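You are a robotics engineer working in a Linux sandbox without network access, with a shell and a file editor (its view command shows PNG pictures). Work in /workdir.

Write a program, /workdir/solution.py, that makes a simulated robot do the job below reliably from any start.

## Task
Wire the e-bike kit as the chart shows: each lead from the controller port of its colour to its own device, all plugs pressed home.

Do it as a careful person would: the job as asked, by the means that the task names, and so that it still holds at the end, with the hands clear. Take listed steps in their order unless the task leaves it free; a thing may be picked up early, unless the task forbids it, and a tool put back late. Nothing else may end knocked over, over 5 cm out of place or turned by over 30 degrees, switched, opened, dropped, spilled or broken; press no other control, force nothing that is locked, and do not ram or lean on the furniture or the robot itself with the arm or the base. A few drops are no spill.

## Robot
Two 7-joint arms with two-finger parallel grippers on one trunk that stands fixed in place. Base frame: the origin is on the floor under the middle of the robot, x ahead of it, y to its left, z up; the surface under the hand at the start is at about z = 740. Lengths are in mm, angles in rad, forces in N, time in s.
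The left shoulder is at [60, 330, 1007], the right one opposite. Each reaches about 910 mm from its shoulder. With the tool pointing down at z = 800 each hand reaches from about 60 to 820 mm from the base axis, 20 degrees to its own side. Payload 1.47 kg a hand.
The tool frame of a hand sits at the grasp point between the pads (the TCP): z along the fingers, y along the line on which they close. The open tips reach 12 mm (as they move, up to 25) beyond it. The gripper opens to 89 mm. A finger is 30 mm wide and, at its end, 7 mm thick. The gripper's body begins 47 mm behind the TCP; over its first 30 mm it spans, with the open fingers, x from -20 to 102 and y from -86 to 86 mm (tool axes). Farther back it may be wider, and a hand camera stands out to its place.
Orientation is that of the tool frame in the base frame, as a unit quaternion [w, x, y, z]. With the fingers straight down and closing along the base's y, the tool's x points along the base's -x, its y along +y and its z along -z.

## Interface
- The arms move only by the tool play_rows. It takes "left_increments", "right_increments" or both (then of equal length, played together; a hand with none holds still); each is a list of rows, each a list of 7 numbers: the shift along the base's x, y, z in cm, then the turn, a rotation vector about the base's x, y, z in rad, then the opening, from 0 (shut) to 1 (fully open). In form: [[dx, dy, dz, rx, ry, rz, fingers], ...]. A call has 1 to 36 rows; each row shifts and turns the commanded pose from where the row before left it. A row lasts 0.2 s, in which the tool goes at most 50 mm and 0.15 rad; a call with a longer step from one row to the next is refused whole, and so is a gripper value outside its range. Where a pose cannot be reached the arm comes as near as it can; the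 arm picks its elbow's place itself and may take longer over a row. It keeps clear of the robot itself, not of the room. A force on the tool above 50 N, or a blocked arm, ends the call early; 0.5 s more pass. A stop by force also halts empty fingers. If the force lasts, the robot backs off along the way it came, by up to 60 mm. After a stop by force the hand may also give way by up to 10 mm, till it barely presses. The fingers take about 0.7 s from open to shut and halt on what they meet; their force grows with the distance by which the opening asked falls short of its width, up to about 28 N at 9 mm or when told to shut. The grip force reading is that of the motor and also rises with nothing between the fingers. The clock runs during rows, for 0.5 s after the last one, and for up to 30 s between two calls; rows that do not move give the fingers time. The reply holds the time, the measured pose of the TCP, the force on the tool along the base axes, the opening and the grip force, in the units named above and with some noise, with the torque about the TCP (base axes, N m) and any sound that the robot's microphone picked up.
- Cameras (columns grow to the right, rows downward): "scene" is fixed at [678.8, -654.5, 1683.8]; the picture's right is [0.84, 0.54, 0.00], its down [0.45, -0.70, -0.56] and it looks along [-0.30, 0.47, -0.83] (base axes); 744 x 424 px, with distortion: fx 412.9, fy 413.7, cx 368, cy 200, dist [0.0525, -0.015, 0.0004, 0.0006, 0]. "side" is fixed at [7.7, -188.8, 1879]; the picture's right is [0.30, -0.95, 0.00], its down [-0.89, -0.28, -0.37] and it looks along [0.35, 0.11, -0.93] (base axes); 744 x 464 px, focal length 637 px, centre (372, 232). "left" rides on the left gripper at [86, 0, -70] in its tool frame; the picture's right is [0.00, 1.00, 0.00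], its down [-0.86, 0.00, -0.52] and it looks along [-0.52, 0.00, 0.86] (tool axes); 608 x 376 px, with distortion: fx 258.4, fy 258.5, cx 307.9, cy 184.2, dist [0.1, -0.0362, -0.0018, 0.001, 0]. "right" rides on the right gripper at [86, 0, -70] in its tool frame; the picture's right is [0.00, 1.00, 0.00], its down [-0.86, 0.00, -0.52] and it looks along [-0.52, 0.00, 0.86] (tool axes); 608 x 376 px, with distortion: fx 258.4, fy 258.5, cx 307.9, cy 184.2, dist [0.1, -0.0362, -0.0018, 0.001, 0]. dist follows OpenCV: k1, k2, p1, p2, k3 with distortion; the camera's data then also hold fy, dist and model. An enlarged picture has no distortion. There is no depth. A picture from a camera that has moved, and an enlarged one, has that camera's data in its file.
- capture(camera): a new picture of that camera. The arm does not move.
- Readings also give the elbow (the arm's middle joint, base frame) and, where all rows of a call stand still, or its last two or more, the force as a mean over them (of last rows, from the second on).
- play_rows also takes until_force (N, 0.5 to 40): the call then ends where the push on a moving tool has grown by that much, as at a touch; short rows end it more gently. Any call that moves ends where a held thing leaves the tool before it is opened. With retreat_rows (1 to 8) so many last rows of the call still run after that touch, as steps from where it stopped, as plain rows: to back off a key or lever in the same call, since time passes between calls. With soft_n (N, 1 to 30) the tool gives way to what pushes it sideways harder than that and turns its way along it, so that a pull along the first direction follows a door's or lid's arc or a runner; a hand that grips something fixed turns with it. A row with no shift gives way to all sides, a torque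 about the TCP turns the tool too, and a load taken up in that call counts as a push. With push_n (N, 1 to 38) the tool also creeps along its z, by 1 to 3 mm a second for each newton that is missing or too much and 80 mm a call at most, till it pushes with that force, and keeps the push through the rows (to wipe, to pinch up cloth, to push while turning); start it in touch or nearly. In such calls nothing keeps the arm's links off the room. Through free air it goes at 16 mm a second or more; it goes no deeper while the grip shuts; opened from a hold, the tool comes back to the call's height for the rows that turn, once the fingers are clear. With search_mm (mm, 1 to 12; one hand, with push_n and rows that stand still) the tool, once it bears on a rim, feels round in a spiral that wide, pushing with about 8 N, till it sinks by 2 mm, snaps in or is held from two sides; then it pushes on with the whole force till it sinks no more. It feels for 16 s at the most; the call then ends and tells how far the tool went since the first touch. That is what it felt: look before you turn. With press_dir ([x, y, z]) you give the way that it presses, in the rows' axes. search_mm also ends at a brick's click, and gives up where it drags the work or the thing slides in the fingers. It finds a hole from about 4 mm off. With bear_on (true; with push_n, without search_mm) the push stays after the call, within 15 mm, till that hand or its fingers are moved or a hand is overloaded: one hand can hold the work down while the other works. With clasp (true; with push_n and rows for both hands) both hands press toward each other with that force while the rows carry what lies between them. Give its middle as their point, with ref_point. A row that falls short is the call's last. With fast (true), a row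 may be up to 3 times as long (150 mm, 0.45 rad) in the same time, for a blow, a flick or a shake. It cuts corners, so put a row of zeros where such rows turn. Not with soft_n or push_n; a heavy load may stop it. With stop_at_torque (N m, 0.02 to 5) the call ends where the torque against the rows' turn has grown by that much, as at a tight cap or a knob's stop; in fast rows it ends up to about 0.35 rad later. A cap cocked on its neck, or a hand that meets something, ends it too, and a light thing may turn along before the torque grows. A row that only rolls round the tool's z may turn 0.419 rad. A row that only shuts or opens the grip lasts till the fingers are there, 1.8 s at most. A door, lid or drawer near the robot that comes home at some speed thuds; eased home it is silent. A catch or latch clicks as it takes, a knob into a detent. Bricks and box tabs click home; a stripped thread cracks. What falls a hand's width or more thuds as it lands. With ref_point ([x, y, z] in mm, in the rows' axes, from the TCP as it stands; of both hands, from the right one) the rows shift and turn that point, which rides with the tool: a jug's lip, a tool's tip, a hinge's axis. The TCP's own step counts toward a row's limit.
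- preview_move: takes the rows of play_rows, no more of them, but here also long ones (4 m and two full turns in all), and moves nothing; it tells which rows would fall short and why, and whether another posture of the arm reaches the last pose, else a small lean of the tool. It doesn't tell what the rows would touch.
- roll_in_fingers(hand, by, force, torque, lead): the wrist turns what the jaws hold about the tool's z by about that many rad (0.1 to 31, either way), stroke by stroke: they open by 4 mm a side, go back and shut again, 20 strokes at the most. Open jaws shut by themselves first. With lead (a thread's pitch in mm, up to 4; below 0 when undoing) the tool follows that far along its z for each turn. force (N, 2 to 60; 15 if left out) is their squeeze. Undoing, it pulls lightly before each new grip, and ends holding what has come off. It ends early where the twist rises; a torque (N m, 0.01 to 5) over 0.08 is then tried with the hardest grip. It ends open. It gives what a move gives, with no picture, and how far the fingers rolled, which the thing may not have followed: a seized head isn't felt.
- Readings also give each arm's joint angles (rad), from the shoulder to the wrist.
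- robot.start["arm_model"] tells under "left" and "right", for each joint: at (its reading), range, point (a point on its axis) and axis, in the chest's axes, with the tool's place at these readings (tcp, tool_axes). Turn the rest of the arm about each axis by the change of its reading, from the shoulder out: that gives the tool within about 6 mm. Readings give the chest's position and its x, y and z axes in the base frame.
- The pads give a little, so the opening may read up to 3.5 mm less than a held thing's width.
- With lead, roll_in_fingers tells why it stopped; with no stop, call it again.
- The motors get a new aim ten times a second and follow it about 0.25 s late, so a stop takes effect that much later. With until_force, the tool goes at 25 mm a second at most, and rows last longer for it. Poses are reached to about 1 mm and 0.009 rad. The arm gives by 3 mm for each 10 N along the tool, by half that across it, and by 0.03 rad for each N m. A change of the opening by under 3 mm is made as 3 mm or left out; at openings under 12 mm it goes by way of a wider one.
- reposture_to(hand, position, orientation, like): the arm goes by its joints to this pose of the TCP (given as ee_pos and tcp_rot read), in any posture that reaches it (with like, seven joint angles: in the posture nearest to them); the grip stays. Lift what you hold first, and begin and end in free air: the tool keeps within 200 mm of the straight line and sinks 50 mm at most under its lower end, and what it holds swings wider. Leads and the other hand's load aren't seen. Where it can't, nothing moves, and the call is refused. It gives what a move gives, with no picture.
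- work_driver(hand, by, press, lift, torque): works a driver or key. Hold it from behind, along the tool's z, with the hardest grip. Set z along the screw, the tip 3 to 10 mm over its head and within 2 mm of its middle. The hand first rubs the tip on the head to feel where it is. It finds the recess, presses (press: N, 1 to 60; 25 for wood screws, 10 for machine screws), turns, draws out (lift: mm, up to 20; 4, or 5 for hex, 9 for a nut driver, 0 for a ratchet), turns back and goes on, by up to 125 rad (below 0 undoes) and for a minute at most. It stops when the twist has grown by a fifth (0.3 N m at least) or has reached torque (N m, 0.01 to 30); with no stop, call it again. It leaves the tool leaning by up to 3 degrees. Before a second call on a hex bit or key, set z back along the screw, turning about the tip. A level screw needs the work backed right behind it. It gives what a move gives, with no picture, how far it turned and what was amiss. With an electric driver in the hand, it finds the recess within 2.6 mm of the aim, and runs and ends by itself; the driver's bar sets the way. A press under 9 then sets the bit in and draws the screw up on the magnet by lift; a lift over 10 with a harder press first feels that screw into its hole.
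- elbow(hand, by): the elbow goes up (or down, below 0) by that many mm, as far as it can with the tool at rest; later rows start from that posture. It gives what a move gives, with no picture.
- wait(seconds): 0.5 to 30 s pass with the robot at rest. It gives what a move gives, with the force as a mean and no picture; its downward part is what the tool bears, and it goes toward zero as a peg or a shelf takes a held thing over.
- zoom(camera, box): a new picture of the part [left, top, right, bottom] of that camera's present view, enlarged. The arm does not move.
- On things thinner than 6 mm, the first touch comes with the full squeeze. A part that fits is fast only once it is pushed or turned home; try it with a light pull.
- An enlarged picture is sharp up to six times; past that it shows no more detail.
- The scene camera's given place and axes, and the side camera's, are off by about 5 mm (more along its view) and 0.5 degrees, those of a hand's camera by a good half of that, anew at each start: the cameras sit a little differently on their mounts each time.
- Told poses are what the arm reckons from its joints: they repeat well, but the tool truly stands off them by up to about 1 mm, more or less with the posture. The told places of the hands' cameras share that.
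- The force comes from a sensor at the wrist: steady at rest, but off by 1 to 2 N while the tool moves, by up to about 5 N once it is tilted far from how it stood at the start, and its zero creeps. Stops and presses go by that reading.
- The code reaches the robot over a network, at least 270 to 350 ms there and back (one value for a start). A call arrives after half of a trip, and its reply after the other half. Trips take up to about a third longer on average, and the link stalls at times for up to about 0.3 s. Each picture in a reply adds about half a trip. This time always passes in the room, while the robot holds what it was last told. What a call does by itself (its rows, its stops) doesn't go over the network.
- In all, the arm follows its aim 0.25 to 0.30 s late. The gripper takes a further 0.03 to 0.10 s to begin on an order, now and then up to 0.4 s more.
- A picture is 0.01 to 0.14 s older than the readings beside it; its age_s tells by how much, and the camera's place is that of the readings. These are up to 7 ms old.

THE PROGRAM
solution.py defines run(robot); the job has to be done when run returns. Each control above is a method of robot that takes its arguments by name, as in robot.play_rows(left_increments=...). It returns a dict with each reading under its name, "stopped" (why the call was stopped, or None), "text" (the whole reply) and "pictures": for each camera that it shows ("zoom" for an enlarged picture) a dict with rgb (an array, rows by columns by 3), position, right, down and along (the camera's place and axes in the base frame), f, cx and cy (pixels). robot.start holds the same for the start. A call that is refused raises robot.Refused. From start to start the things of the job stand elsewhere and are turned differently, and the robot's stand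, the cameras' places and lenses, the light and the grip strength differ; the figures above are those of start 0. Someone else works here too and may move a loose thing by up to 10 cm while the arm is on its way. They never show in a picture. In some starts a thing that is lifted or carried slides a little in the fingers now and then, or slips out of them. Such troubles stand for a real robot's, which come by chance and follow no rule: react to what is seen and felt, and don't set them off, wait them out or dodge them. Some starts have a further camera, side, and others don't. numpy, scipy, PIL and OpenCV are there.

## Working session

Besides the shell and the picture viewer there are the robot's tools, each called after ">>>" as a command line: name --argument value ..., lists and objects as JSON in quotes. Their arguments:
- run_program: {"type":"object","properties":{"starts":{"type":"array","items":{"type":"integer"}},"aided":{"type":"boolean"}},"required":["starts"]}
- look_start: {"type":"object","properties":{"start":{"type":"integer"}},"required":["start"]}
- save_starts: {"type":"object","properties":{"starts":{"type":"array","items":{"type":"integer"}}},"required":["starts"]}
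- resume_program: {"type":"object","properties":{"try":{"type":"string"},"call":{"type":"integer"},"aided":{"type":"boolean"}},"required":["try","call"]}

Start 0 reads:
clock: 0.0
left_ee_pos: [379.9, 95.6, 1096.8]
left_tcp_rot: [0.0, 0.0, 1.0, 0.0]
left_contact_force: [0.0, 0.0, 0.0]
left_moment: [0.0, 0.0, 0.0]
left_grip_width: 88.8
left_grasp_force: 0.0
left_joint angles: [0.874, -0.279, -0.202, 1.951, -0.056, 1.464, -2.457]
left_elbow: [48.1, 361.3, 1303.0]
right_ee_pos: [381.1, -262.9, 1117.4]
right_tcp_rot: [0.001, 0.0, 1.0, 0.001]
right_contact_force: [0.0, 0.0, 0.0]
right_moment: [0.0, 0.0, 0.0]
right_grip_width: 88.8
right_grasp_force: 0.2
right_joint angles: [1.302, -0.737, -0.684, 2.044, -0.443, 1.695, -2.443]
right_elbow: [48.0, -499.2, 1251.0]
chest position: [-0.0, 0.0, 1006.9]
chest axes: [[1.0, -0.0002, 0.0], [0.0002, 1.0, 0.0], [0.0, 0.0, 1.0]]
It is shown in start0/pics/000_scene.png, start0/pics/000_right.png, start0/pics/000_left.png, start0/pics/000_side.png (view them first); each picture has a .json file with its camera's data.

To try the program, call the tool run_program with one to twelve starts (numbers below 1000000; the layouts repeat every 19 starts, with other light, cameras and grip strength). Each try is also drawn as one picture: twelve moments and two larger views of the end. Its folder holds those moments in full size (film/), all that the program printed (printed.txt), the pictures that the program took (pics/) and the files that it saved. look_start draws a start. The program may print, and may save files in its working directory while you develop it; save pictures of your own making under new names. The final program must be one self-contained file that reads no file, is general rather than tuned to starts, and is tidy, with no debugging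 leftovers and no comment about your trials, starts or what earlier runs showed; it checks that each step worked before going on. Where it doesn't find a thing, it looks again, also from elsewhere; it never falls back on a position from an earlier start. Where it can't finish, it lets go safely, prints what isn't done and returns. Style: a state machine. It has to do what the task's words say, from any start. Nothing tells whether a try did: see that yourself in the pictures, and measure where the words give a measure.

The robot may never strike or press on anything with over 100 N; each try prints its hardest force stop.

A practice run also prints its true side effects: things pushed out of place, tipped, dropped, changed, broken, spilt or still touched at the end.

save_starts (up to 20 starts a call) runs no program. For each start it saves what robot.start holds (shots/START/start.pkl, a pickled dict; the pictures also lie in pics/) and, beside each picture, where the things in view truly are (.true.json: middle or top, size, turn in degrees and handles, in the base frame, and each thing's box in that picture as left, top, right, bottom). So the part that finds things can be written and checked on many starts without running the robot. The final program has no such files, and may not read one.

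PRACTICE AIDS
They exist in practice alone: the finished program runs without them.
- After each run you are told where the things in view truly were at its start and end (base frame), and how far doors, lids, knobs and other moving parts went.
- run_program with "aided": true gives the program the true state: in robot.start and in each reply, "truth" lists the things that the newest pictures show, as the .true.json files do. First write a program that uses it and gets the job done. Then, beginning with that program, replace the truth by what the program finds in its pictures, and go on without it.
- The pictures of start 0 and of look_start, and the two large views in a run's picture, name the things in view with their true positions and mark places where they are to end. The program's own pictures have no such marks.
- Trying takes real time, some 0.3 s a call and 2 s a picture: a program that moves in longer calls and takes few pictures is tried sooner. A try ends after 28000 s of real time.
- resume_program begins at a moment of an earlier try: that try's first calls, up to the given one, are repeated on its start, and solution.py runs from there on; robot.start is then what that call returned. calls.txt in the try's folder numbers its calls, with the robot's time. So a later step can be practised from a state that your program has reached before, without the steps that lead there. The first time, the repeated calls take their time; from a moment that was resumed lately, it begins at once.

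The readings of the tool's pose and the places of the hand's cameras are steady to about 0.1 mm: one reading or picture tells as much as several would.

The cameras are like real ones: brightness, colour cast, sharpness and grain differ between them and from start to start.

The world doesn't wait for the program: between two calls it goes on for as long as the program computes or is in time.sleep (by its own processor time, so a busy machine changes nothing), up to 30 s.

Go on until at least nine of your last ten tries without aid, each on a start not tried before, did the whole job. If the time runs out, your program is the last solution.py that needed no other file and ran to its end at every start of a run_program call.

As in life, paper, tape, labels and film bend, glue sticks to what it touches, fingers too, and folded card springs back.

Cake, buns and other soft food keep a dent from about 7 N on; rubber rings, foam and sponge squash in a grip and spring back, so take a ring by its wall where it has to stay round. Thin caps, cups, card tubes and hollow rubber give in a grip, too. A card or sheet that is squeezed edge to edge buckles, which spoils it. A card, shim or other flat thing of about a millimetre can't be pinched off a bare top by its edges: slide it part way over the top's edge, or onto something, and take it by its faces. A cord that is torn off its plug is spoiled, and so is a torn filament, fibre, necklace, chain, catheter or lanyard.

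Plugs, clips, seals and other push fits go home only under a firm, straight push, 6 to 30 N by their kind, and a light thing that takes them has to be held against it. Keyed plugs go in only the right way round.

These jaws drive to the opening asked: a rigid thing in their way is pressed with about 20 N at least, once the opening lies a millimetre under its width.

```bash
cd /workdir; ls -laR . | head -60; nproc; free -g; python3 -V; pip list 2>/dev/null | head -50
```

```text
.:
total 16
drwxr-xr-x  4 agent agent 4096 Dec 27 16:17 .
drwxr-xr-x 22 root  root  4096 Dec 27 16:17 ..
drwxr-xr-x  2 agent agent 4096 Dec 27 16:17 pics
drwxr-xr-x  3 agent agent 4096 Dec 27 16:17 start0

./pics:
total 8
drwxr-xr-x 2 agent agent 4096 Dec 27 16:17 .
drwxr-xr-x 4 agent agent 4096 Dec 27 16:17 ..

./start0:
total 12
drwxr-xr-x 3 agent agent 4096 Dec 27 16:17 .
drwxr-xr-x 4 agent agent 4096 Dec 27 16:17 ..
drwxr-xr-x 2 agent agent 4096 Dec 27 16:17 pics

./start0/pics:
total 1560
drwxr-xr-x 2 agent agent   4096 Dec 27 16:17 .
drwxr-xr-x 3 agent agent   4096 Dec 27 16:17 ..
-rw-r--r-- 1 agent agent    267 Jan  1  1970 000_left.json
-rw-r--r-- 1 agent agent 321467 Jan  1  1970 000_left.png
-rw-r--r-- 1 agent agent    268 Jan  1  1970 000_right.json
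-rw-r--r-- 1 agent agent 354903 Jan  1  1970 000_right.png
-rw-r--r-- 1 agent agent    271 Jan  1  1970 000_scene.json
-rw-r--r-- 1 agent agent 404900 Jan  1  1970 000_scene.png
-rw-r--r-- 1 agent agent    195 Jan  1  1970 000_side.json
-rw-r--r-- 1 agent agent 487041 Jan  1  1970 000_side.png
2
               total        used        free      shared  buff/cache   available
Mem:               3           0           3           0           0           3
Swap:              0           0           0
Python 3.13.15
```

View /workdir/start0/pics/000_scene.png

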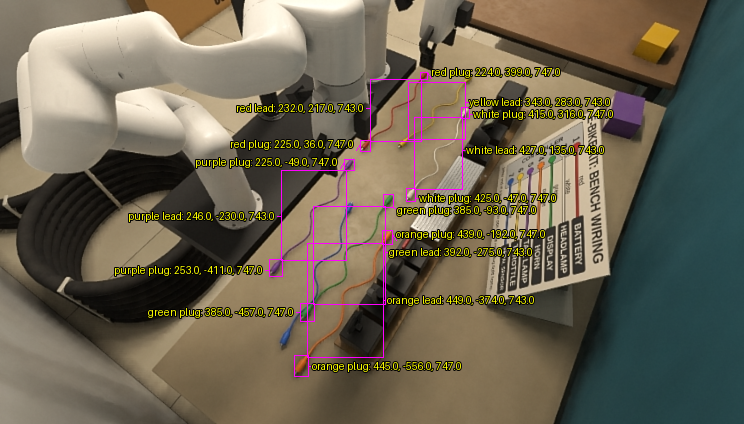

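View /workdir/start0/pics/000_right.png

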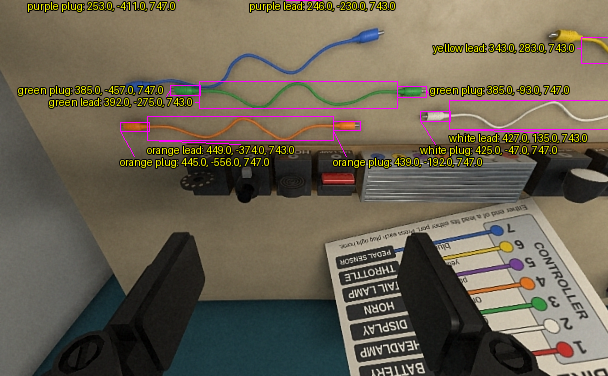

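View /workdir/start0/pics/000_left.png

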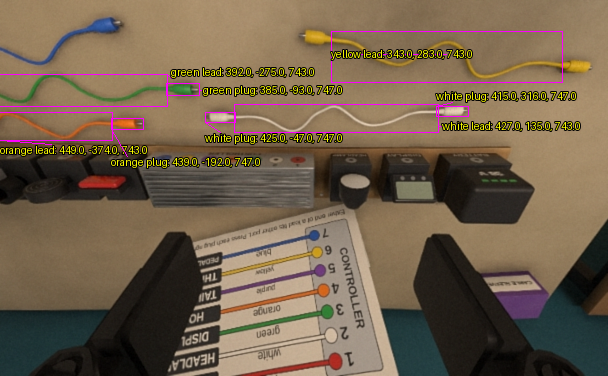

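View /workdir/start0/pics/000_side.png

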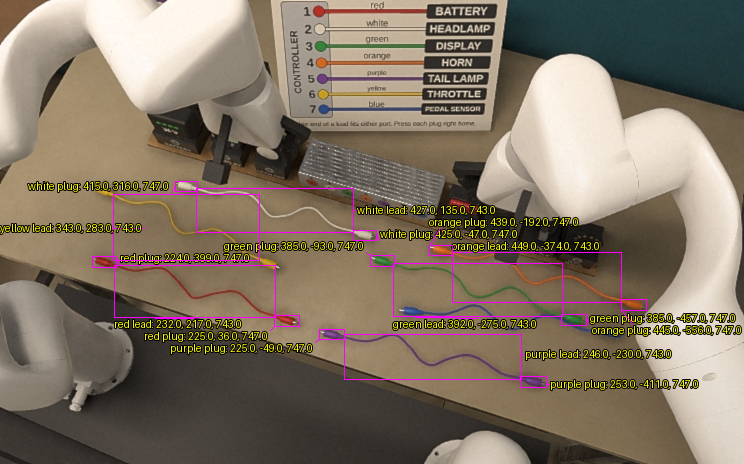

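>>> save_starts --starts '[0,1,2,3,4,5,6,7,8,9,10,11,12,13,14,15,16,17,18]'

```text
shots/0: start.pkl, pics/000_scene.true.json, pics/000_right.true.json, pics/000_left.true.json, pics/000_side.true.json
shots/1: start.pkl, pics/000_scene.true.json, pics/000_right.true.json, pics/000_left.true.json, pics/000_side.true.json
shots/2: start.pkl, pics/000_scene.true.json, pics/000_right.true.json, pics/000_left.true.json, pics/000_side.true.json
shots/3: start.pkl, pics/000_scene.true.json, pics/000_right.true.json, pics/000_left.true.json, pics/000_side.true.json
shots/4: start.pkl, pics/000_scene.true.json, pics/000_right.true.json, pics/000_left.true.json, pics/000_side.true.json
shots/5: start.pkl, pics/000_scene.true.json, pics/000_right.true.json, pics/000_left.true.json, pics/000_side.true.json
shots/6: start.pkl, pics/000_scene.true.json, pics/000_right.true.json, pics/000_left.true.json, pics/000_side.true.json
shots/7: start.pkl, pics/000_scene.true.json, pics/000_right.true.json, pics/000_left.true.json, pics/000_side.true.json
shots/8: start.pkl, pics/000_scene.true.json, pics/000_right.true.json, pics/000_left.true.json, pics/000_side.true.json
shots/9: start.pkl, pics/000_scene.true.json, pics/000_right.true.json, pics/000_left.true.json, pics/000_side.true.json
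shots/10: start.pkl, pics/000_scene.true.json, pics/000_right.true.json, pics/000_left.true.json, pics/000_side.true.json
shots/11: start.pkl, pics/000_scene.true.json, pics/000_right.true.json, pics/000_left.true.json, pics/000_side.true.json
shots/12: start.pkl, pics/000_scene.true.json, pics/000_right.true.json, pics/000_left.true.json, pics/000_side.true.json
shots/13: start.pkl, pics/000_scene.true.json, pics/000_right.true.json, pics/000_left.true.json, pics/000_side.true.json
shots/14: start.pkl, pics/000_scene.true.json, pics/000_right.true.json, pics/000_left.true.json, pics/000_side.true.json
shots/15: start.pkl, pics/000_scene.true.json, pics/000_right.true.json, pics/000_left.true.json, pics/000_side.true.json
shots/16: start.pkl, pics/000_scene.true.json, pics/000_right.true.json, pics/000_left.true.json, pics/000_side.true.json
shots/17: start.pkl, pics/000_scene.true.json, pics/000_right.true.json, pics/000_left.true.json, pics/000_side.true.json
shots/18: start.pkl, pics/000_scene.true.json, pics/000_right.true.json, pics/000_left.true.json, pics/000_side.true.json
```

```bash
cd /workdir; cat start0/pics/*.json; python3 -c "
import numpy, scipy, cv2, PIL; print(numpy.__version__, scipy.__version__, cv2.__version__, PIL.__version__)
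try:
    import matplotlib; print(matplotlib.__version__)
except Exception as e: print(e)
"; ls shots shots/0 shots/0/pics; df -h /workdir
```

```text
{"position": [293.8, 95.2, 1167.0], "right": [0.0002, 1.0, 0.0005], "down": [0.8565, -0.0003, 0.5162], "along": [0.5162, 0.0004, -0.8565], "f": 258.4, "cx": 307.9, "cy": 184.2, "fy": 258.5, "dist": [0.1, -0.0362, -0.0018, 0.001, 0], "model": "radial", "age_s": 0.041}{"position": [294.3, -262.6, 1187.4], "right": [-0.0001, 1.0, 0.001], "down": [0.8552, -0.0004, 0.5183], "along": [0.5183, 0.001, -0.8552], "f": 258.4, "cx": 307.9, "cy": 184.2, "fy": 258.5, "dist": [0.1, -0.0362, -0.0018, 0.001, 0], "model": "radial", "age_s": 0.037}{"position": [678.8, -654.5, 1683.8], "right": [0.8422, 0.5392, 0.0], "down": [0.4485, -0.7006, -0.555], "along": [-0.2992, 0.4674, -0.8319], "f": 412.9, "cx": 368.0, "cy": 200.0, "fy": 413.7, "dist": [0.0525, -0.015, 0.0004, 0.0006, 0], "model": "radial", "age_s": 0.04}{"position": [7.7, -188.8, 1879.0], "right": [0.3028, -0.9531, 0.0], "down": [-0.8863, -0.2816, -0.3677], "along": [0.3505, 0.1113, -0.9299], "f": 637.4, "cx": 372.0, "cy": 232.0, "age_s": 0.071}2.3.5 1.16.1 4.12.0 12.3.0
No module named 'matplotlib'
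shots:
0
1
10
11
12
13
14
15
16
17
18
2
3
4
5
6
7
8
9

shots/0:
pics
start.pkl

shots/0/pics:
000_left.json
000_left.png
000_left.true.json
000_right.json
000_right.png
000_right.true.json
000_scene.json
000_scene.png
000_scene.true.json
000_side.json
000_side.png
000_side.true.json
Filesystem      Size  Used Avail Use% Mounted on
/dev/vda        252G  1.4G   80G   2% /
```

```bash
cd /workdir; for c in scene left right side; do echo $c; python3 -c "
import json
d=json.load(open('shots/0/pics/000_$c.true.json'))
print(type(d))
for t in (d if isinstance(d,list) else d.items()): print(t)
"; done | cut -c1-1500; python3 -c "
import pickle
d=pickle.load(open('shots/0/start.pkl','rb'))
for k,v in d.items():
    if k=='pictures':
        for c,p in v.items(): print(c,{a:(b.shape if hasattr(b,'shape') and b.ndim>1 else b) for a,b in p.items()})
    else: print(k,':',v)
"
```

```text
scene
<class 'dict'>
('time_s', 0.0)
('things', [{'name': 'red lead', 'centre': [232.0, 217.0, 743.0], 'corners': [[225.0, 56.0, 747.0], [224.0, 378.0, 747.0], [224.0, 378.0, 747.0], [225.0, 56.0, 747.0]], 'top_z': 747.0, 'box': [370, 79, 421, 141]}, {'name': 'red plug', 'centre': [225.0, 36.0, 747.0], 'size': [14.0, 14.0, 46.0], 'yaw': 180.0, 'tilt': 90, 'foot_top_z': [740.0, 755.0], 'box': [360, 140, 370, 151]}, {'name': 'red plug', 'centre': [224.0, 399.0, 747.0], 'size': [14.0, 14.0, 46.0], 'yaw': 0.0, 'tilt': 90, 'foot_top_z': [740.0, 755.0], 'box': [420, 72, 427, 79]}, {'name': 'green lead', 'centre': [392.0, -275.0, 743.0], 'corners': [[385.0, -436.0, 747.0], [385.0, -114.0, 747.0], [385.0, -114.0, 747.0], [385.0, -436.0, 747.0]], 'top_z': 747.0, 'box': [313, 206, 385, 304]}, {'name': 'green plug', 'centre': [385.0, -93.0, 747.0], 'size': [14.0, 14.0, 46.0], 'yaw': 0.0, 'tilt': 90, 'foot_top_z':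 [740.0, 755.0], 'box': [383, 194, 393, 207]}, {'name': 'green plug', 'centre': [385.0, -457.0, 747.0], 'size': [14.0, 14.0, 46.0], 'yaw': 180.0, 'tilt': 90, 'foot_top_z': [740.0, 754.0], 'box': [300, 303, 314, 321]}, {'name': 'white lead', 'centre': [427.0, 135.0, 743.0], 'corners': [[425.0, -26.0, 747.0], [416.0, 296.0, 747.0], [416.0, 296.0, 747.0], [425.0, -26.0, 747.0]], 'top_z': 747.0, 'box': [414, 117, 462, 189]}, {'name': 'white plug', 'centre': [425.0, -47.0, 747.0], 'size': [14.0, 14.0, 46.0], 'yaw': -179.0, 'tilt': 90, 'foot_top_z': [740.0, 754.0], 'box': [406, 188, 415, 201]}, {'name': 'white plug', 'ce
left
<class 'dict'>
('time_s', 0.0)
('things', [{'name': 'red lead', 'centre': [232.0, 217.0, 743.0], 'corners': [[225.0, 56.0, 747.0], [224.0, 378.0, 747.0], [224.0, 378.0, 747.0], [225.0, 56.0, 747.0]], 'top_z': 747.0}, {'name': 'red plug', 'centre': [225.0, 36.0, 747.0], 'size': [14.0, 14.0, 46.0], 'yaw': 180.0, 'tilt': 90, 'foot_top_z': [740.0, 755.0]}, {'name': 'red plug', 'centre': [224.0, 399.0, 747.0], 'size': [14.0, 14.0, 46.0], 'yaw': 0.0, 'tilt': 90, 'foot_top_z': [740.0, 755.0]}, {'name': 'green lead', 'centre': [392.0, -275.0, 743.0], 'corners': [[385.0, -436.0, 747.0], [385.0, -114.0, 747.0], [385.0, -114.0, 747.0], [385.0, -436.0, 747.0]], 'top_z': 747.0, 'box': [-10, 74, 167, 106]}, {'name': 'green plug', 'centre': [385.0, -93.0, 747.0], 'size': [14.0, 14.0, 46.0], 'yaw': 0.0, 'tilt': 90, 'foot_top_z': [740.0, 755.0], 'box': [166, 83, 199, 95]}, {'name': 'green plug', 'centre': [385.0, -457.0, 747.0], 'size': [14.0, 14.0, 46.0], 'yaw': 180.0, 'tilt': 90, 'foot_top_z': [740.0, 754.0]}, {'name': 'white lead', 'centre': [427.0, 135.0, 743.0], 'corners': [[425.0, -26.0, 747.0], [416.0, 296.0, 747.0], [416.0, 296.0, 747.0], [425.0, -26.0, 747.0]], 'top_z':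 747.0, 'box': [234, 104, 438, 132]}, {'name': 'white plug', 'centre': [425.0, -47.0, 747.0], 'size': [14.0, 14.0, 46.0], 'yaw': -179.0, 'tilt': 90, 'foot_top_z': [740.0, 754.0], 'box': [205, 112, 235, 122]}, {'name': 'white plug', 'centre': [415.0, 316.0, 747.0], 'size': [14.0, 14.0, 46.0], 'yaw': 2.0, 'tilt': 90, 'foot_top_z': [740.0, 755.0], 'box
right
<class 'dict'>
('time_s', 0.0)
('things', [{'name': 'red lead', 'centre': [232.0, 217.0, 743.0], 'corners': [[225.0, 56.0, 747.0], [224.0, 378.0, 747.0], [224.0, 378.0, 747.0], [225.0, 56.0, 747.0]], 'top_z': 747.0}, {'name': 'red plug', 'centre': [225.0, 36.0, 747.0], 'size': [14.0, 14.0, 46.0], 'yaw': 180.0, 'tilt': 90, 'foot_top_z': [740.0, 755.0]}, {'name': 'red plug', 'centre': [224.0, 399.0, 747.0], 'size': [14.0, 14.0, 46.0], 'yaw': 0.0, 'tilt': 90, 'foot_top_z': [740.0, 755.0]}, {'name': 'green lead', 'centre': [392.0, -275.0, 743.0], 'corners': [[385.0, -436.0, 747.0], [385.0, -114.0, 747.0], [385.0, -114.0, 747.0], [385.0, -436.0, 747.0]], 'top_z': 747.0, 'box': [199, 81, 397, 108]}, {'name': 'green plug', 'centre': [385.0, -93.0, 747.0], 'size': [14.0, 14.0, 46.0], 'yaw': 0.0, 'tilt': 90, 'foot_top_z': [740.0, 755.0], 'box': [397, 86, 426, 97]}, {'name': 'green plug', 'centre': [385.0, -457.0, 747.0], 'size': [14.0, 14.0, 46.0], 'yaw': 180.0, 'tilt': 90, 'foot_top_z': [740.0, 754.0], 'box': [170, 85, 200, 95]}, {'name': 'white lead', 'centre': [427.0, 135.0, 743.0], 'corners': [[425.0, -26.0, 747.0], [416.0, 296.0, 747.0], [416.0, 296.0, 747.0], [425.0, -26.0, 747.0]], 'top_z': 747.0, 'box': [449, 100, 628, 129]}, {'name': 'white plug', 'centre': [425.0, -47.0, 747.0], 'size': [14.0, 14.0, 46.0], 'yaw': -179.0, 'tilt': 90, 'foot_top_z': [740.0, 754.0], 'box': [420, 111, 450, 121]}, {'name': 'white plug', 'centre':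 [415.0, 316.0, 747.0], 'size': [14.0, 14.0, 46.0], 'yaw': 2.0, 'tilt': 90, 'foot_t
side
<class 'dict'>
('time_s', 0.0)
('things', [{'name': 'red lead', 'centre': [232.0, 217.0, 743.0], 'corners': [[225.0, 56.0, 747.0], [224.0, 378.0, 747.0], [224.0, 378.0, 747.0], [225.0, 56.0, 747.0]], 'top_z': 747.0, 'box': [114, 265, 275, 317]}, {'name': 'red plug', 'centre': [225.0, 36.0, 747.0], 'size': [14.0, 14.0, 46.0], 'yaw': 180.0, 'tilt': 90, 'foot_top_z': [740.0, 755.0], 'box': [274, 315, 299, 326]}, {'name': 'red plug', 'centre': [224.0, 399.0, 747.0], 'size': [14.0, 14.0, 46.0], 'yaw': 0.0, 'tilt': 90, 'foot_top_z': [740.0, 755.0], 'box': [92, 256, 116, 267]}, {'name': 'green lead', 'centre': [392.0, -275.0, 743.0], 'corners': [[385.0, -436.0, 747.0], [385.0, -114.0, 747.0], [385.0, -114.0, 747.0], [385.0, -436.0, 747.0]], 'top_z': 747.0, 'box': [393, 263, 562, 316]}, {'name': 'green plug', 'centre': [385.0, -93.0, 747.0], 'size': [14.0, 14.0, 46.0], 'yaw': 0.0, 'tilt': 90, 'foot_top_z': [740.0, 755.0], 'box': [370, 255, 394, 266]}, {'name': 'green plug', 'centre': [385.0, -457.0, 747.0], 'size': [14.0, 14.0, 46.0], 'yaw': 180.0, 'tilt': 90, 'foot_top_z': [740.0, 754.0], 'box': [561, 314, 586, 325]}, {'name': 'white lead', 'centre': [427.0, 135.0, 743.0], 'corners': [[425.0, -26.0, 747.0], [416.0, 296.0, 747.0], [416.0, 296.0, 747.0], [425.0, -26.0, 747.0]], 'top_z': 747.0, 'box': [196, 188, 353, 232]}, {'name': 'white plug', 'centre': [425.0, -47.0, 747.0], 'size': [14.0, 14.0, 46.0], 'yaw': -179.0, 'tilt': 90, 'foot_top_z': [740.0, 754.0], 'box': [353, 230, 376, 240]}, {'name': 'white plug', '
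stopped : None
text : clock: 0.0
left_ee_pos: [379.9, 95.6, 1096.8]
left_tcp_rot: [0.0, 0.0, 1.0, 0.0]
left_contact_force: [0.0, 0.0, 0.0]
left_moment: [0.0, 0.0, 0.0]
left_grip_width: 88.8
left_grasp_force: 0.0
left_joint angles: [0.874, -0.279, -0.202, 1.951, -0.056, 1.464, -2.457]
left_elbow: [48.1, 361.3, 1303.0]
right_ee_pos: [381.1, -262.9, 1117.4]
right_tcp_rot: [0.001, 0.0, 1.0, 0.001]
right_contact_force: [0.0, 0.0, 0.0]
right_moment: [0.0, 0.0, 0.0]
right_grip_width: 88.8
right_grasp_force: 0.2
right_joint angles: [1.302, -0.737, -0.684, 2.044, -0.443, 1.695, -2.443]
right_elbow: [48.0, -499.2, 1251.0]
chest position: [-0.0, 0.0, 1006.9]
chest axes: [[1.0, -0.0002, 0.0], [0.0002, 1.0, 0.0], [0.0, 0.0, 1.0]]
clock : 0.0
left_ee_pos : [379.9, 95.6, 1096.8]
left_tcp_rot : [0.0, 0.0, 1.0, 0.0]
left_contact_force : [0.0, 0.0, 0.0]
left_moment : [0.0, 0.0, 0.0]
left_grip_width : 88.8
left_grasp_force : 0.0
left_joint angles : [0.874, -0.279, -0.202, 1.951, -0.056, 1.464, -2.457]
left_elbow : [48.1, 361.3, 1303.0]
right_ee_pos : [381.1, -262.9, 1117.4]
right_tcp_rot : [0.001, 0.0, 1.0, 0.001]
right_contact_force : [0.0, 0.0, 0.0]
right_moment : [0.0, 0.0, 0.0]
right_grip_width : 88.8
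right_grasp_force : 0.2
right_joint angles : [1.302, -0.737, -0.684, 2.044, -0.443, 1.695, -2.443]
right_elbow : [48.0, -499.2, 1251.0]
chest position : [-0.0, 0.0, 1006.9]
chest axes : [[1.0, -0.0002, 0.0], [0.0002, 1.0, 0.0], [0.0, 0.0, 1.0]]
scene {'position': array([ 678.8, -654.5, 1683.8]), 'right': array([0.8422, 0.5392, 0.    ]), 'down': array([ 0.4485, -0.7006, -0.555 ]), 'along': array([-0.2992,  0.4674, -0.8319]), 'f': 412.9, 'cx': 368.0, 'cy': 200.0, 'fy': 413.7, 'dist': array([ 0.0525, -0.015 ,  0.0004,  0.0006,  0.    ]), 'model': 'radial', 'age_s': 0.04, 'rgb': (424, 744, 3)}
right {'position': array([ 294.3, -262.6, 1187.4]), 'right': array([-1.e-04,  1.e+00,  1.e-03]), 'down': array([ 8.552e-01, -4.000e-04,  5.183e-01]), 'along': array([ 0.5183,  0.001 , -0.8552]), 'f': 258.4, 'cx': 307.9, 'cy': 184.2, 'fy': 258.5, 'dist': array([ 0.1   , -0.0362, -0.0018,  0.001 ,  0.    ]), 'model': 'radial', 'age_s': 0.037, 'rgb': (376, 608, 3)}
left {'position': array([ 293.8,   95.2, 1167. ]), 'right': array([2.e-04, 1.e+00, 5.e-04]), 'down': array([ 8.565e-01, -3.000e-04,  5.162e-01]), 'along': array([ 5.162e-01,  4.000e-04, -8.565e-01]), 'f': 258.4, 'cx': 307.9, 'cy': 184.2, 'fy': 258.5, 'dist': array([ 0.1   , -0.0362, -0.0018,  0.001 ,  0.    ]), 'model': 'radial', 'age_s': 0.041, 'rgb': (376, 608, 3)}
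side {'position': array([   7.7, -188.8, 1879. ]), 'right': array([ 0.3028, -0.9531,  0.    ]), 'down': array([-0.8863, -0.2816, -0.3677]), 'along': array([ 0.3505,  0.1113, -0.9299]), 'f': 637.4, 'cx': 372.0, 'cy': 232.0, 'age_s': 0.071, 'rgb': (464, 744, 3)}
arm_model : {'left': {'at': [0.87371, -0.27943, -0.20246, 1.95128, -0.0562, 1.46485, -2.45707], 'range': [[-3.05433, 3.05433], [-2.02458, 2.05949], [-3.05433, 3.05433], [-0.05236, 3.15905], [-3.05433, 3.05433], [-1.65806, 3.10669], [-3.05433, 3.05433]], 'point': [[60.0, 330.0, 0.0], [60.0, 330.0, 0.0], [8.1, 392.0, 281.6], [48.0, 360.8, 295.8], [320.8, 143.6, 336.4], [320.8, 143.6, 336.4], [379.7, 95.5, 239.4]], 'axis': [[0.0, 0.0, -1.0], [0.7668, 0.6419, 0.0], [0.1771, -0.2115, -0.9612], [0.627, 0.7771, -0.0555], [-0.7702, 0.629, 0.1061], [0.6326, 0.7745, 0.0004], [0.0, -0.0005, 1.0]], 'slides': [False, False, False, False, False, False, False], 'tcp': [379.7, 95.6, 89.6], 'tool_axes': [[-1.0, 0.0004, 0.0], [0.0004, 1.0, 0.0005], [0.0, 0.0005, -1.0]]}, 'right': {'at': [1.30202, -0.73618, -0.68417, 2.04326, -0.44279, 1.69489, -2.44276], 'range': [[-3.05433, 3.05433], [-2.02458, 2.05949], [-3.05433, 3.05433], [-0.05236, 3.15905], [-3.05433, 3.05433], [-1.65806, 3.10669], [-3.05433, 3.05433]], 'point': [[60.0, -330.0, 0.0], [60.0, -330.0, 0.0], [7.8, -519.7, 217.1], [47.8, -499.4, 244.4], [322.5, -311.9, 357.1], [322.5, -311.9, 357.1], [380.9, -262.9, 260.3]], 'axis': [[0.0, 0.0, 1.0], [-0.9641, 0.2656, 0.0], [-0.1783, -0.6473, 0.7411], [-0.6227, 0.6574, 0.4244], [0.7595, 0.6381, 0.1261], [-0.6432, 0.7657, -0.0007], [0.0022, 0.0009, -1.0]], 'slides': [False, False, False, False, False, False, False], 'tcp': [381.2, -262.8, 110.5], 'tool_axes': [[-1.0, 0.0002, -0.0022], [0.0001, 1.0, 0.0009], [0.0022, 0.0009, -1.0]]}}
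```

```bash
cd /workdir; python3 -c "
import json
d=json.load(open('shots/0/pics/000_side.true.json'))
for k,v in d.items():
    if k=='things':
        for t in v: print(t)
    else: print(k,v)
"; python3 -c "
import pickle,cv2,numpy as np
ims=[]
for s in range(19):
    d=pickle.load(open(f'shots/{s}/start.pkl','rb'))
    print(s,list(d['pictures']),d['left_ee_pos'],d['right_ee_pos'],d['chest position'],[d['pictures'][c]['rgb'].shape for c in d['pictures']], d['pictures']['left']['f'])
    ims.append(d['pictures']['side']['rgb'][...,::-1])
ims.append(ims[0]*0)
for k in range(0,20,4):
    cv2.imwrite(f'/tmp/m{k//4}.png',np.vstack([np.hstack(ims[k:k+2]),np.hstack(ims[k+2:k+4])]))
"
```

```text
time_s 0.0
{'name': 'red lead', 'centre': [232.0, 217.0, 743.0], 'corners': [[225.0, 56.0, 747.0], [224.0, 378.0, 747.0], [224.0, 378.0, 747.0], [225.0, 56.0, 747.0]], 'top_z': 747.0, 'box': [114, 265, 275, 317]}
{'name': 'red plug', 'centre': [225.0, 36.0, 747.0], 'size': [14.0, 14.0, 46.0], 'yaw': 180.0, 'tilt': 90, 'foot_top_z': [740.0, 755.0], 'box': [274, 315, 299, 326]}
{'name': 'red plug', 'centre': [224.0, 399.0, 747.0], 'size': [14.0, 14.0, 46.0], 'yaw': 0.0, 'tilt': 90, 'foot_top_z': [740.0, 755.0], 'box': [92, 256, 116, 267]}
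{'name': 'green lead', 'centre': [392.0, -275.0, 743.0], 'corners': [[385.0, -436.0, 747.0], [385.0, -114.0, 747.0], [385.0, -114.0, 747.0], [385.0, -436.0, 747.0]], 'top_z': 747.0, 'box': [393, 263, 562, 316]}
{'name': 'green plug', 'centre': [385.0, -93.0, 747.0], 'size': [14.0, 14.0, 46.0], 'yaw': 0.0, 'tilt': 90, 'foot_top_z': [740.0, 755.0], 'box': [370, 255, 394, 266]}
{'name': 'green plug', 'centre': [385.0, -457.0, 747.0], 'size': [14.0, 14.0, 46.0], 'yaw': 180.0, 'tilt': 90, 'foot_top_z': [740.0, 754.0], 'box': [561, 314, 586, 325]}
{'name': 'white lead', 'centre': [427.0, 135.0, 743.0], 'corners': [[425.0, -26.0, 747.0], [416.0, 296.0, 747.0], [416.0, 296.0, 747.0], [425.0, -26.0, 747.0]], 'top_z': 747.0, 'box': [196, 188, 353, 232]}
{'name': 'white plug', 'centre': [425.0, -47.0, 747.0], 'size': [14.0, 14.0, 46.0], 'yaw': -179.0, 'tilt': 90, 'foot_top_z': [740.0, 754.0], 'box': [353, 230, 376, 240]}
{'name': 'white plug', 'centre': [415.0, 316.0, 747.0], 'size': [14.0, 14.0, 46.0], 'yaw': 2.0, 'tilt': 90, 'foot_top_z': [740.0, 755.0], 'box': [175, 181, 197, 191]}
{'name': 'purple lead', 'centre': [246.0, -230.0, 743.0], 'corners': [[252.0, -391.0, 747.0], [226.0, -70.0, 747.0], [226.0, -70.0, 747.0], [252.0, -391.0, 747.0]], 'top_z': 747.0, 'box': [344, 334, 521, 379]}
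{'name': 'purple plug', 'centre': [225.0, -49.0, 747.0], 'size': [14.0, 14.0, 46.0], 'yaw': 5.0, 'tilt': 90, 'foot_top_z': [740.0, 754.0], 'box': [319, 329, 344, 339]}
{'name': 'purple plug', 'centre': [253.0, -411.0, 747.0], 'size': [14.0, 14.0, 46.0], 'yaw': -176.0, 'tilt': 90, 'foot_top_z': [740.0, 755.0], 'box': [520, 376, 546, 387]}
{'name': 'orange lead', 'centre': [449.0, -374.0, 743.0], 'corners': [[445.0, -535.0, 747.0], [439.0, -213.0, 747.0], [439.0, -213.0, 747.0], [445.0, -535.0, 747.0]], 'top_z': 747.0, 'box': [452, 252, 621, 302]}
{'name': 'orange plug', 'centre': [439.0, -192.0, 747.0], 'size': [14.0, 14.0, 46.0], 'yaw': 1.0, 'tilt': 90, 'foot_top_z': [740.0, 754.0], 'box': [429, 245, 452, 255]}
{'name': 'orange plug', 'centre': [445.0, -556.0, 747.0], 'size': [14.0, 14.0, 46.0], 'yaw': -179.0, 'tilt': 90, 'foot_top_z': [740.0, 755.0], 'box': [621, 299, 646, 310]}
{'name': 'yellow lead', 'centre': [343.0, 283.0, 743.0], 'corners': [[354.0, 443.0, 747.0], [354.0, 443.0, 747.0], [318.0, 123.0, 747.0], [318.0, 123.0, 747.0]], 'top_z': 747.0, 'box': [113, 194, 259, 260]}
0 ['scene', 'right', 'left', 'side'] [379.9, 95.6, 1096.8] [381.1, -262.9, 1117.4] [-0.0, 0.0, 1006.9] [(424, 744, 3), (376, 608, 3), (376, 608, 3), (464, 744, 3)] 258.4
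1 ['scene', 'right', 'left', 'side'] [417.5, 200.2, 1068.4] [371.4, -123.9, 1103.8] [-0.1, -0.1, 1007.0] [(424, 744, 3), (376, 608, 3), (376, 608, 3), (464, 744, 3)] 258.4
2 ['scene', 'right', 'left', 'side'] [432.2, 165.6, 1026.5] [337.2, -198.9, 1116.1] [0.1, -0.0, 1007.0] [(424, 744, 3), (376, 608, 3), (376, 608, 3), (464, 744, 3)] 258.4
3 ['scene', 'right', 'left', 'side'] [430.5, 170.3, 1063.4] [414.9, -206.9, 1044.6] [-0.1, -0.1, 1007.0] [(424, 744, 3), (376, 608, 3), (376, 608, 3), (464, 744, 3)] 258.4
4 ['scene', 'right', 'left', 'side'] [449.4, 108.8, 1024.5] [374.4, -271.6, 1113.0] [-0.0, 0.0, 1006.9] [(424, 744, 3), (376, 608, 3), (376, 608, 3), (464, 744, 3)] 258.4
5 ['scene', 'right', 'left', 'side'] [459.6, -51.0, 986.7] [392.9, -506.2, 1047.1] [-0.1, -0.1, 1006.8] [(424, 744, 3), (376, 608, 3), (376, 608, 3), (464, 744, 3)] 258.4
6 ['scene', 'right', 'left', 'side'] [425.8, 180.7, 1036.7] [415.6, -261.5, 1116.6] [-0.0, -0.0, 1007.0] [(424, 744, 3), (376, 608, 3), (376, 608, 3), (464, 744, 3)] 258.4
7 ['scene', 'right', 'left', 'side'] [402.9, 227.9, 1106.8] [441.6, -138.1, 1020.1] [-0.2, -0.0, 1007.1] [(424, 744, 3), (376, 608, 3), (376, 608, 3), (464, 744, 3)] 258.4
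8 ['scene', 'right', 'left', 'side'] [376.4, 108.9, 1065.5] [381.3, -261.5, 1116.5] [-0.0, -0.0, 1006.9] [(424, 744, 3), (376, 608, 3), (376, 608, 3), (464, 744, 3)] 258.4
9 ['scene', 'right', 'left', 'side'] [419.6, 195.2, 1071.2] [451.7, -99.2, 1021.1] [-0.1, -0.1, 1007.2] [(424, 744, 3), (376, 608, 3), (376, 608, 3), (464, 744, 3)] 258.4
10 ['scene', 'right', 'left', 'side'] [361.0, 152.2, 1100.7] [428.4, -173.3, 1026.3] [-0.1, -0.2, 1007.0] [(424, 744, 3), (376, 608, 3), (376, 608, 3), (464, 744, 3)] 258.4
11 ['scene', 'right', 'left', 'side'] [372.3, 122.1, 1071.7] [384.5, -257.5, 1083.1] [-0.2, 0.0, 1006.9] [(424, 744, 3), (376, 608, 3), (376, 608, 3), (464, 744, 3)] 258.4
12 ['scene', 'right', 'left', 'side'] [439.0, 146.8, 1033.7] [410.8, -212.7, 1050.7] [0.0, 0.1, 1007.0] [(424, 744, 3), (376, 608, 3), (376, 608, 3), (464, 744, 3)] 258.4
13 ['scene', 'right', 'left', 'side'] [378.9, 98.6, 1091.2] [409.7, -215.1, 1044.8] [0.1, -0.0, 1007.0] [(424, 744, 3), (376, 608, 3), (376, 608, 3), (464, 744, 3)] 258.4
14 ['scene', 'right', 'left', 'side'] [432.3, 167.1, 1066.2] [360.9, -152.8, 1109.0] [-0.1, -0.2, 1006.9] [(424, 744, 3), (376, 608, 3), (376, 608, 3), (464, 744, 3)] 258.4
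15 ['scene', 'right', 'left', 'side'] [385.0, 74.6, 1075.8] [480.0, -307.4, 1032.1] [0.0, 0.0, 1007.0] [(424, 744, 3), (376, 608, 3), (376, 608, 3), (464, 744, 3)] 258.4
16 ['scene', 'right', 'left', 'side'] [397.1, 238.0, 1045.6] [371.6, -123.1, 1082.6] [-0.1, 0.0, 1007.1] [(424, 744, 3), (376, 608, 3), (376, 608, 3), (464, 744, 3)] 258.4
17 ['scene', 'right', 'left', 'side'] [483.0, 448.2, 1064.3] [390.1, -32.7, 1079.8] [-0.1, 0.1, 1007.0] [(424, 744, 3), (376, 608, 3), (376, 608, 3), (464, 744, 3)] 258.4
18 ['scene', 'right', 'left', 'side'] [417.5, 199.4, 1043.2] [372.4, -120.7, 1103.7] [0.1, -0.1, 1007.0] [(424, 744, 3), (376, 608, 3), (376, 608, 3), (464, 744, 3)] 258.4
```

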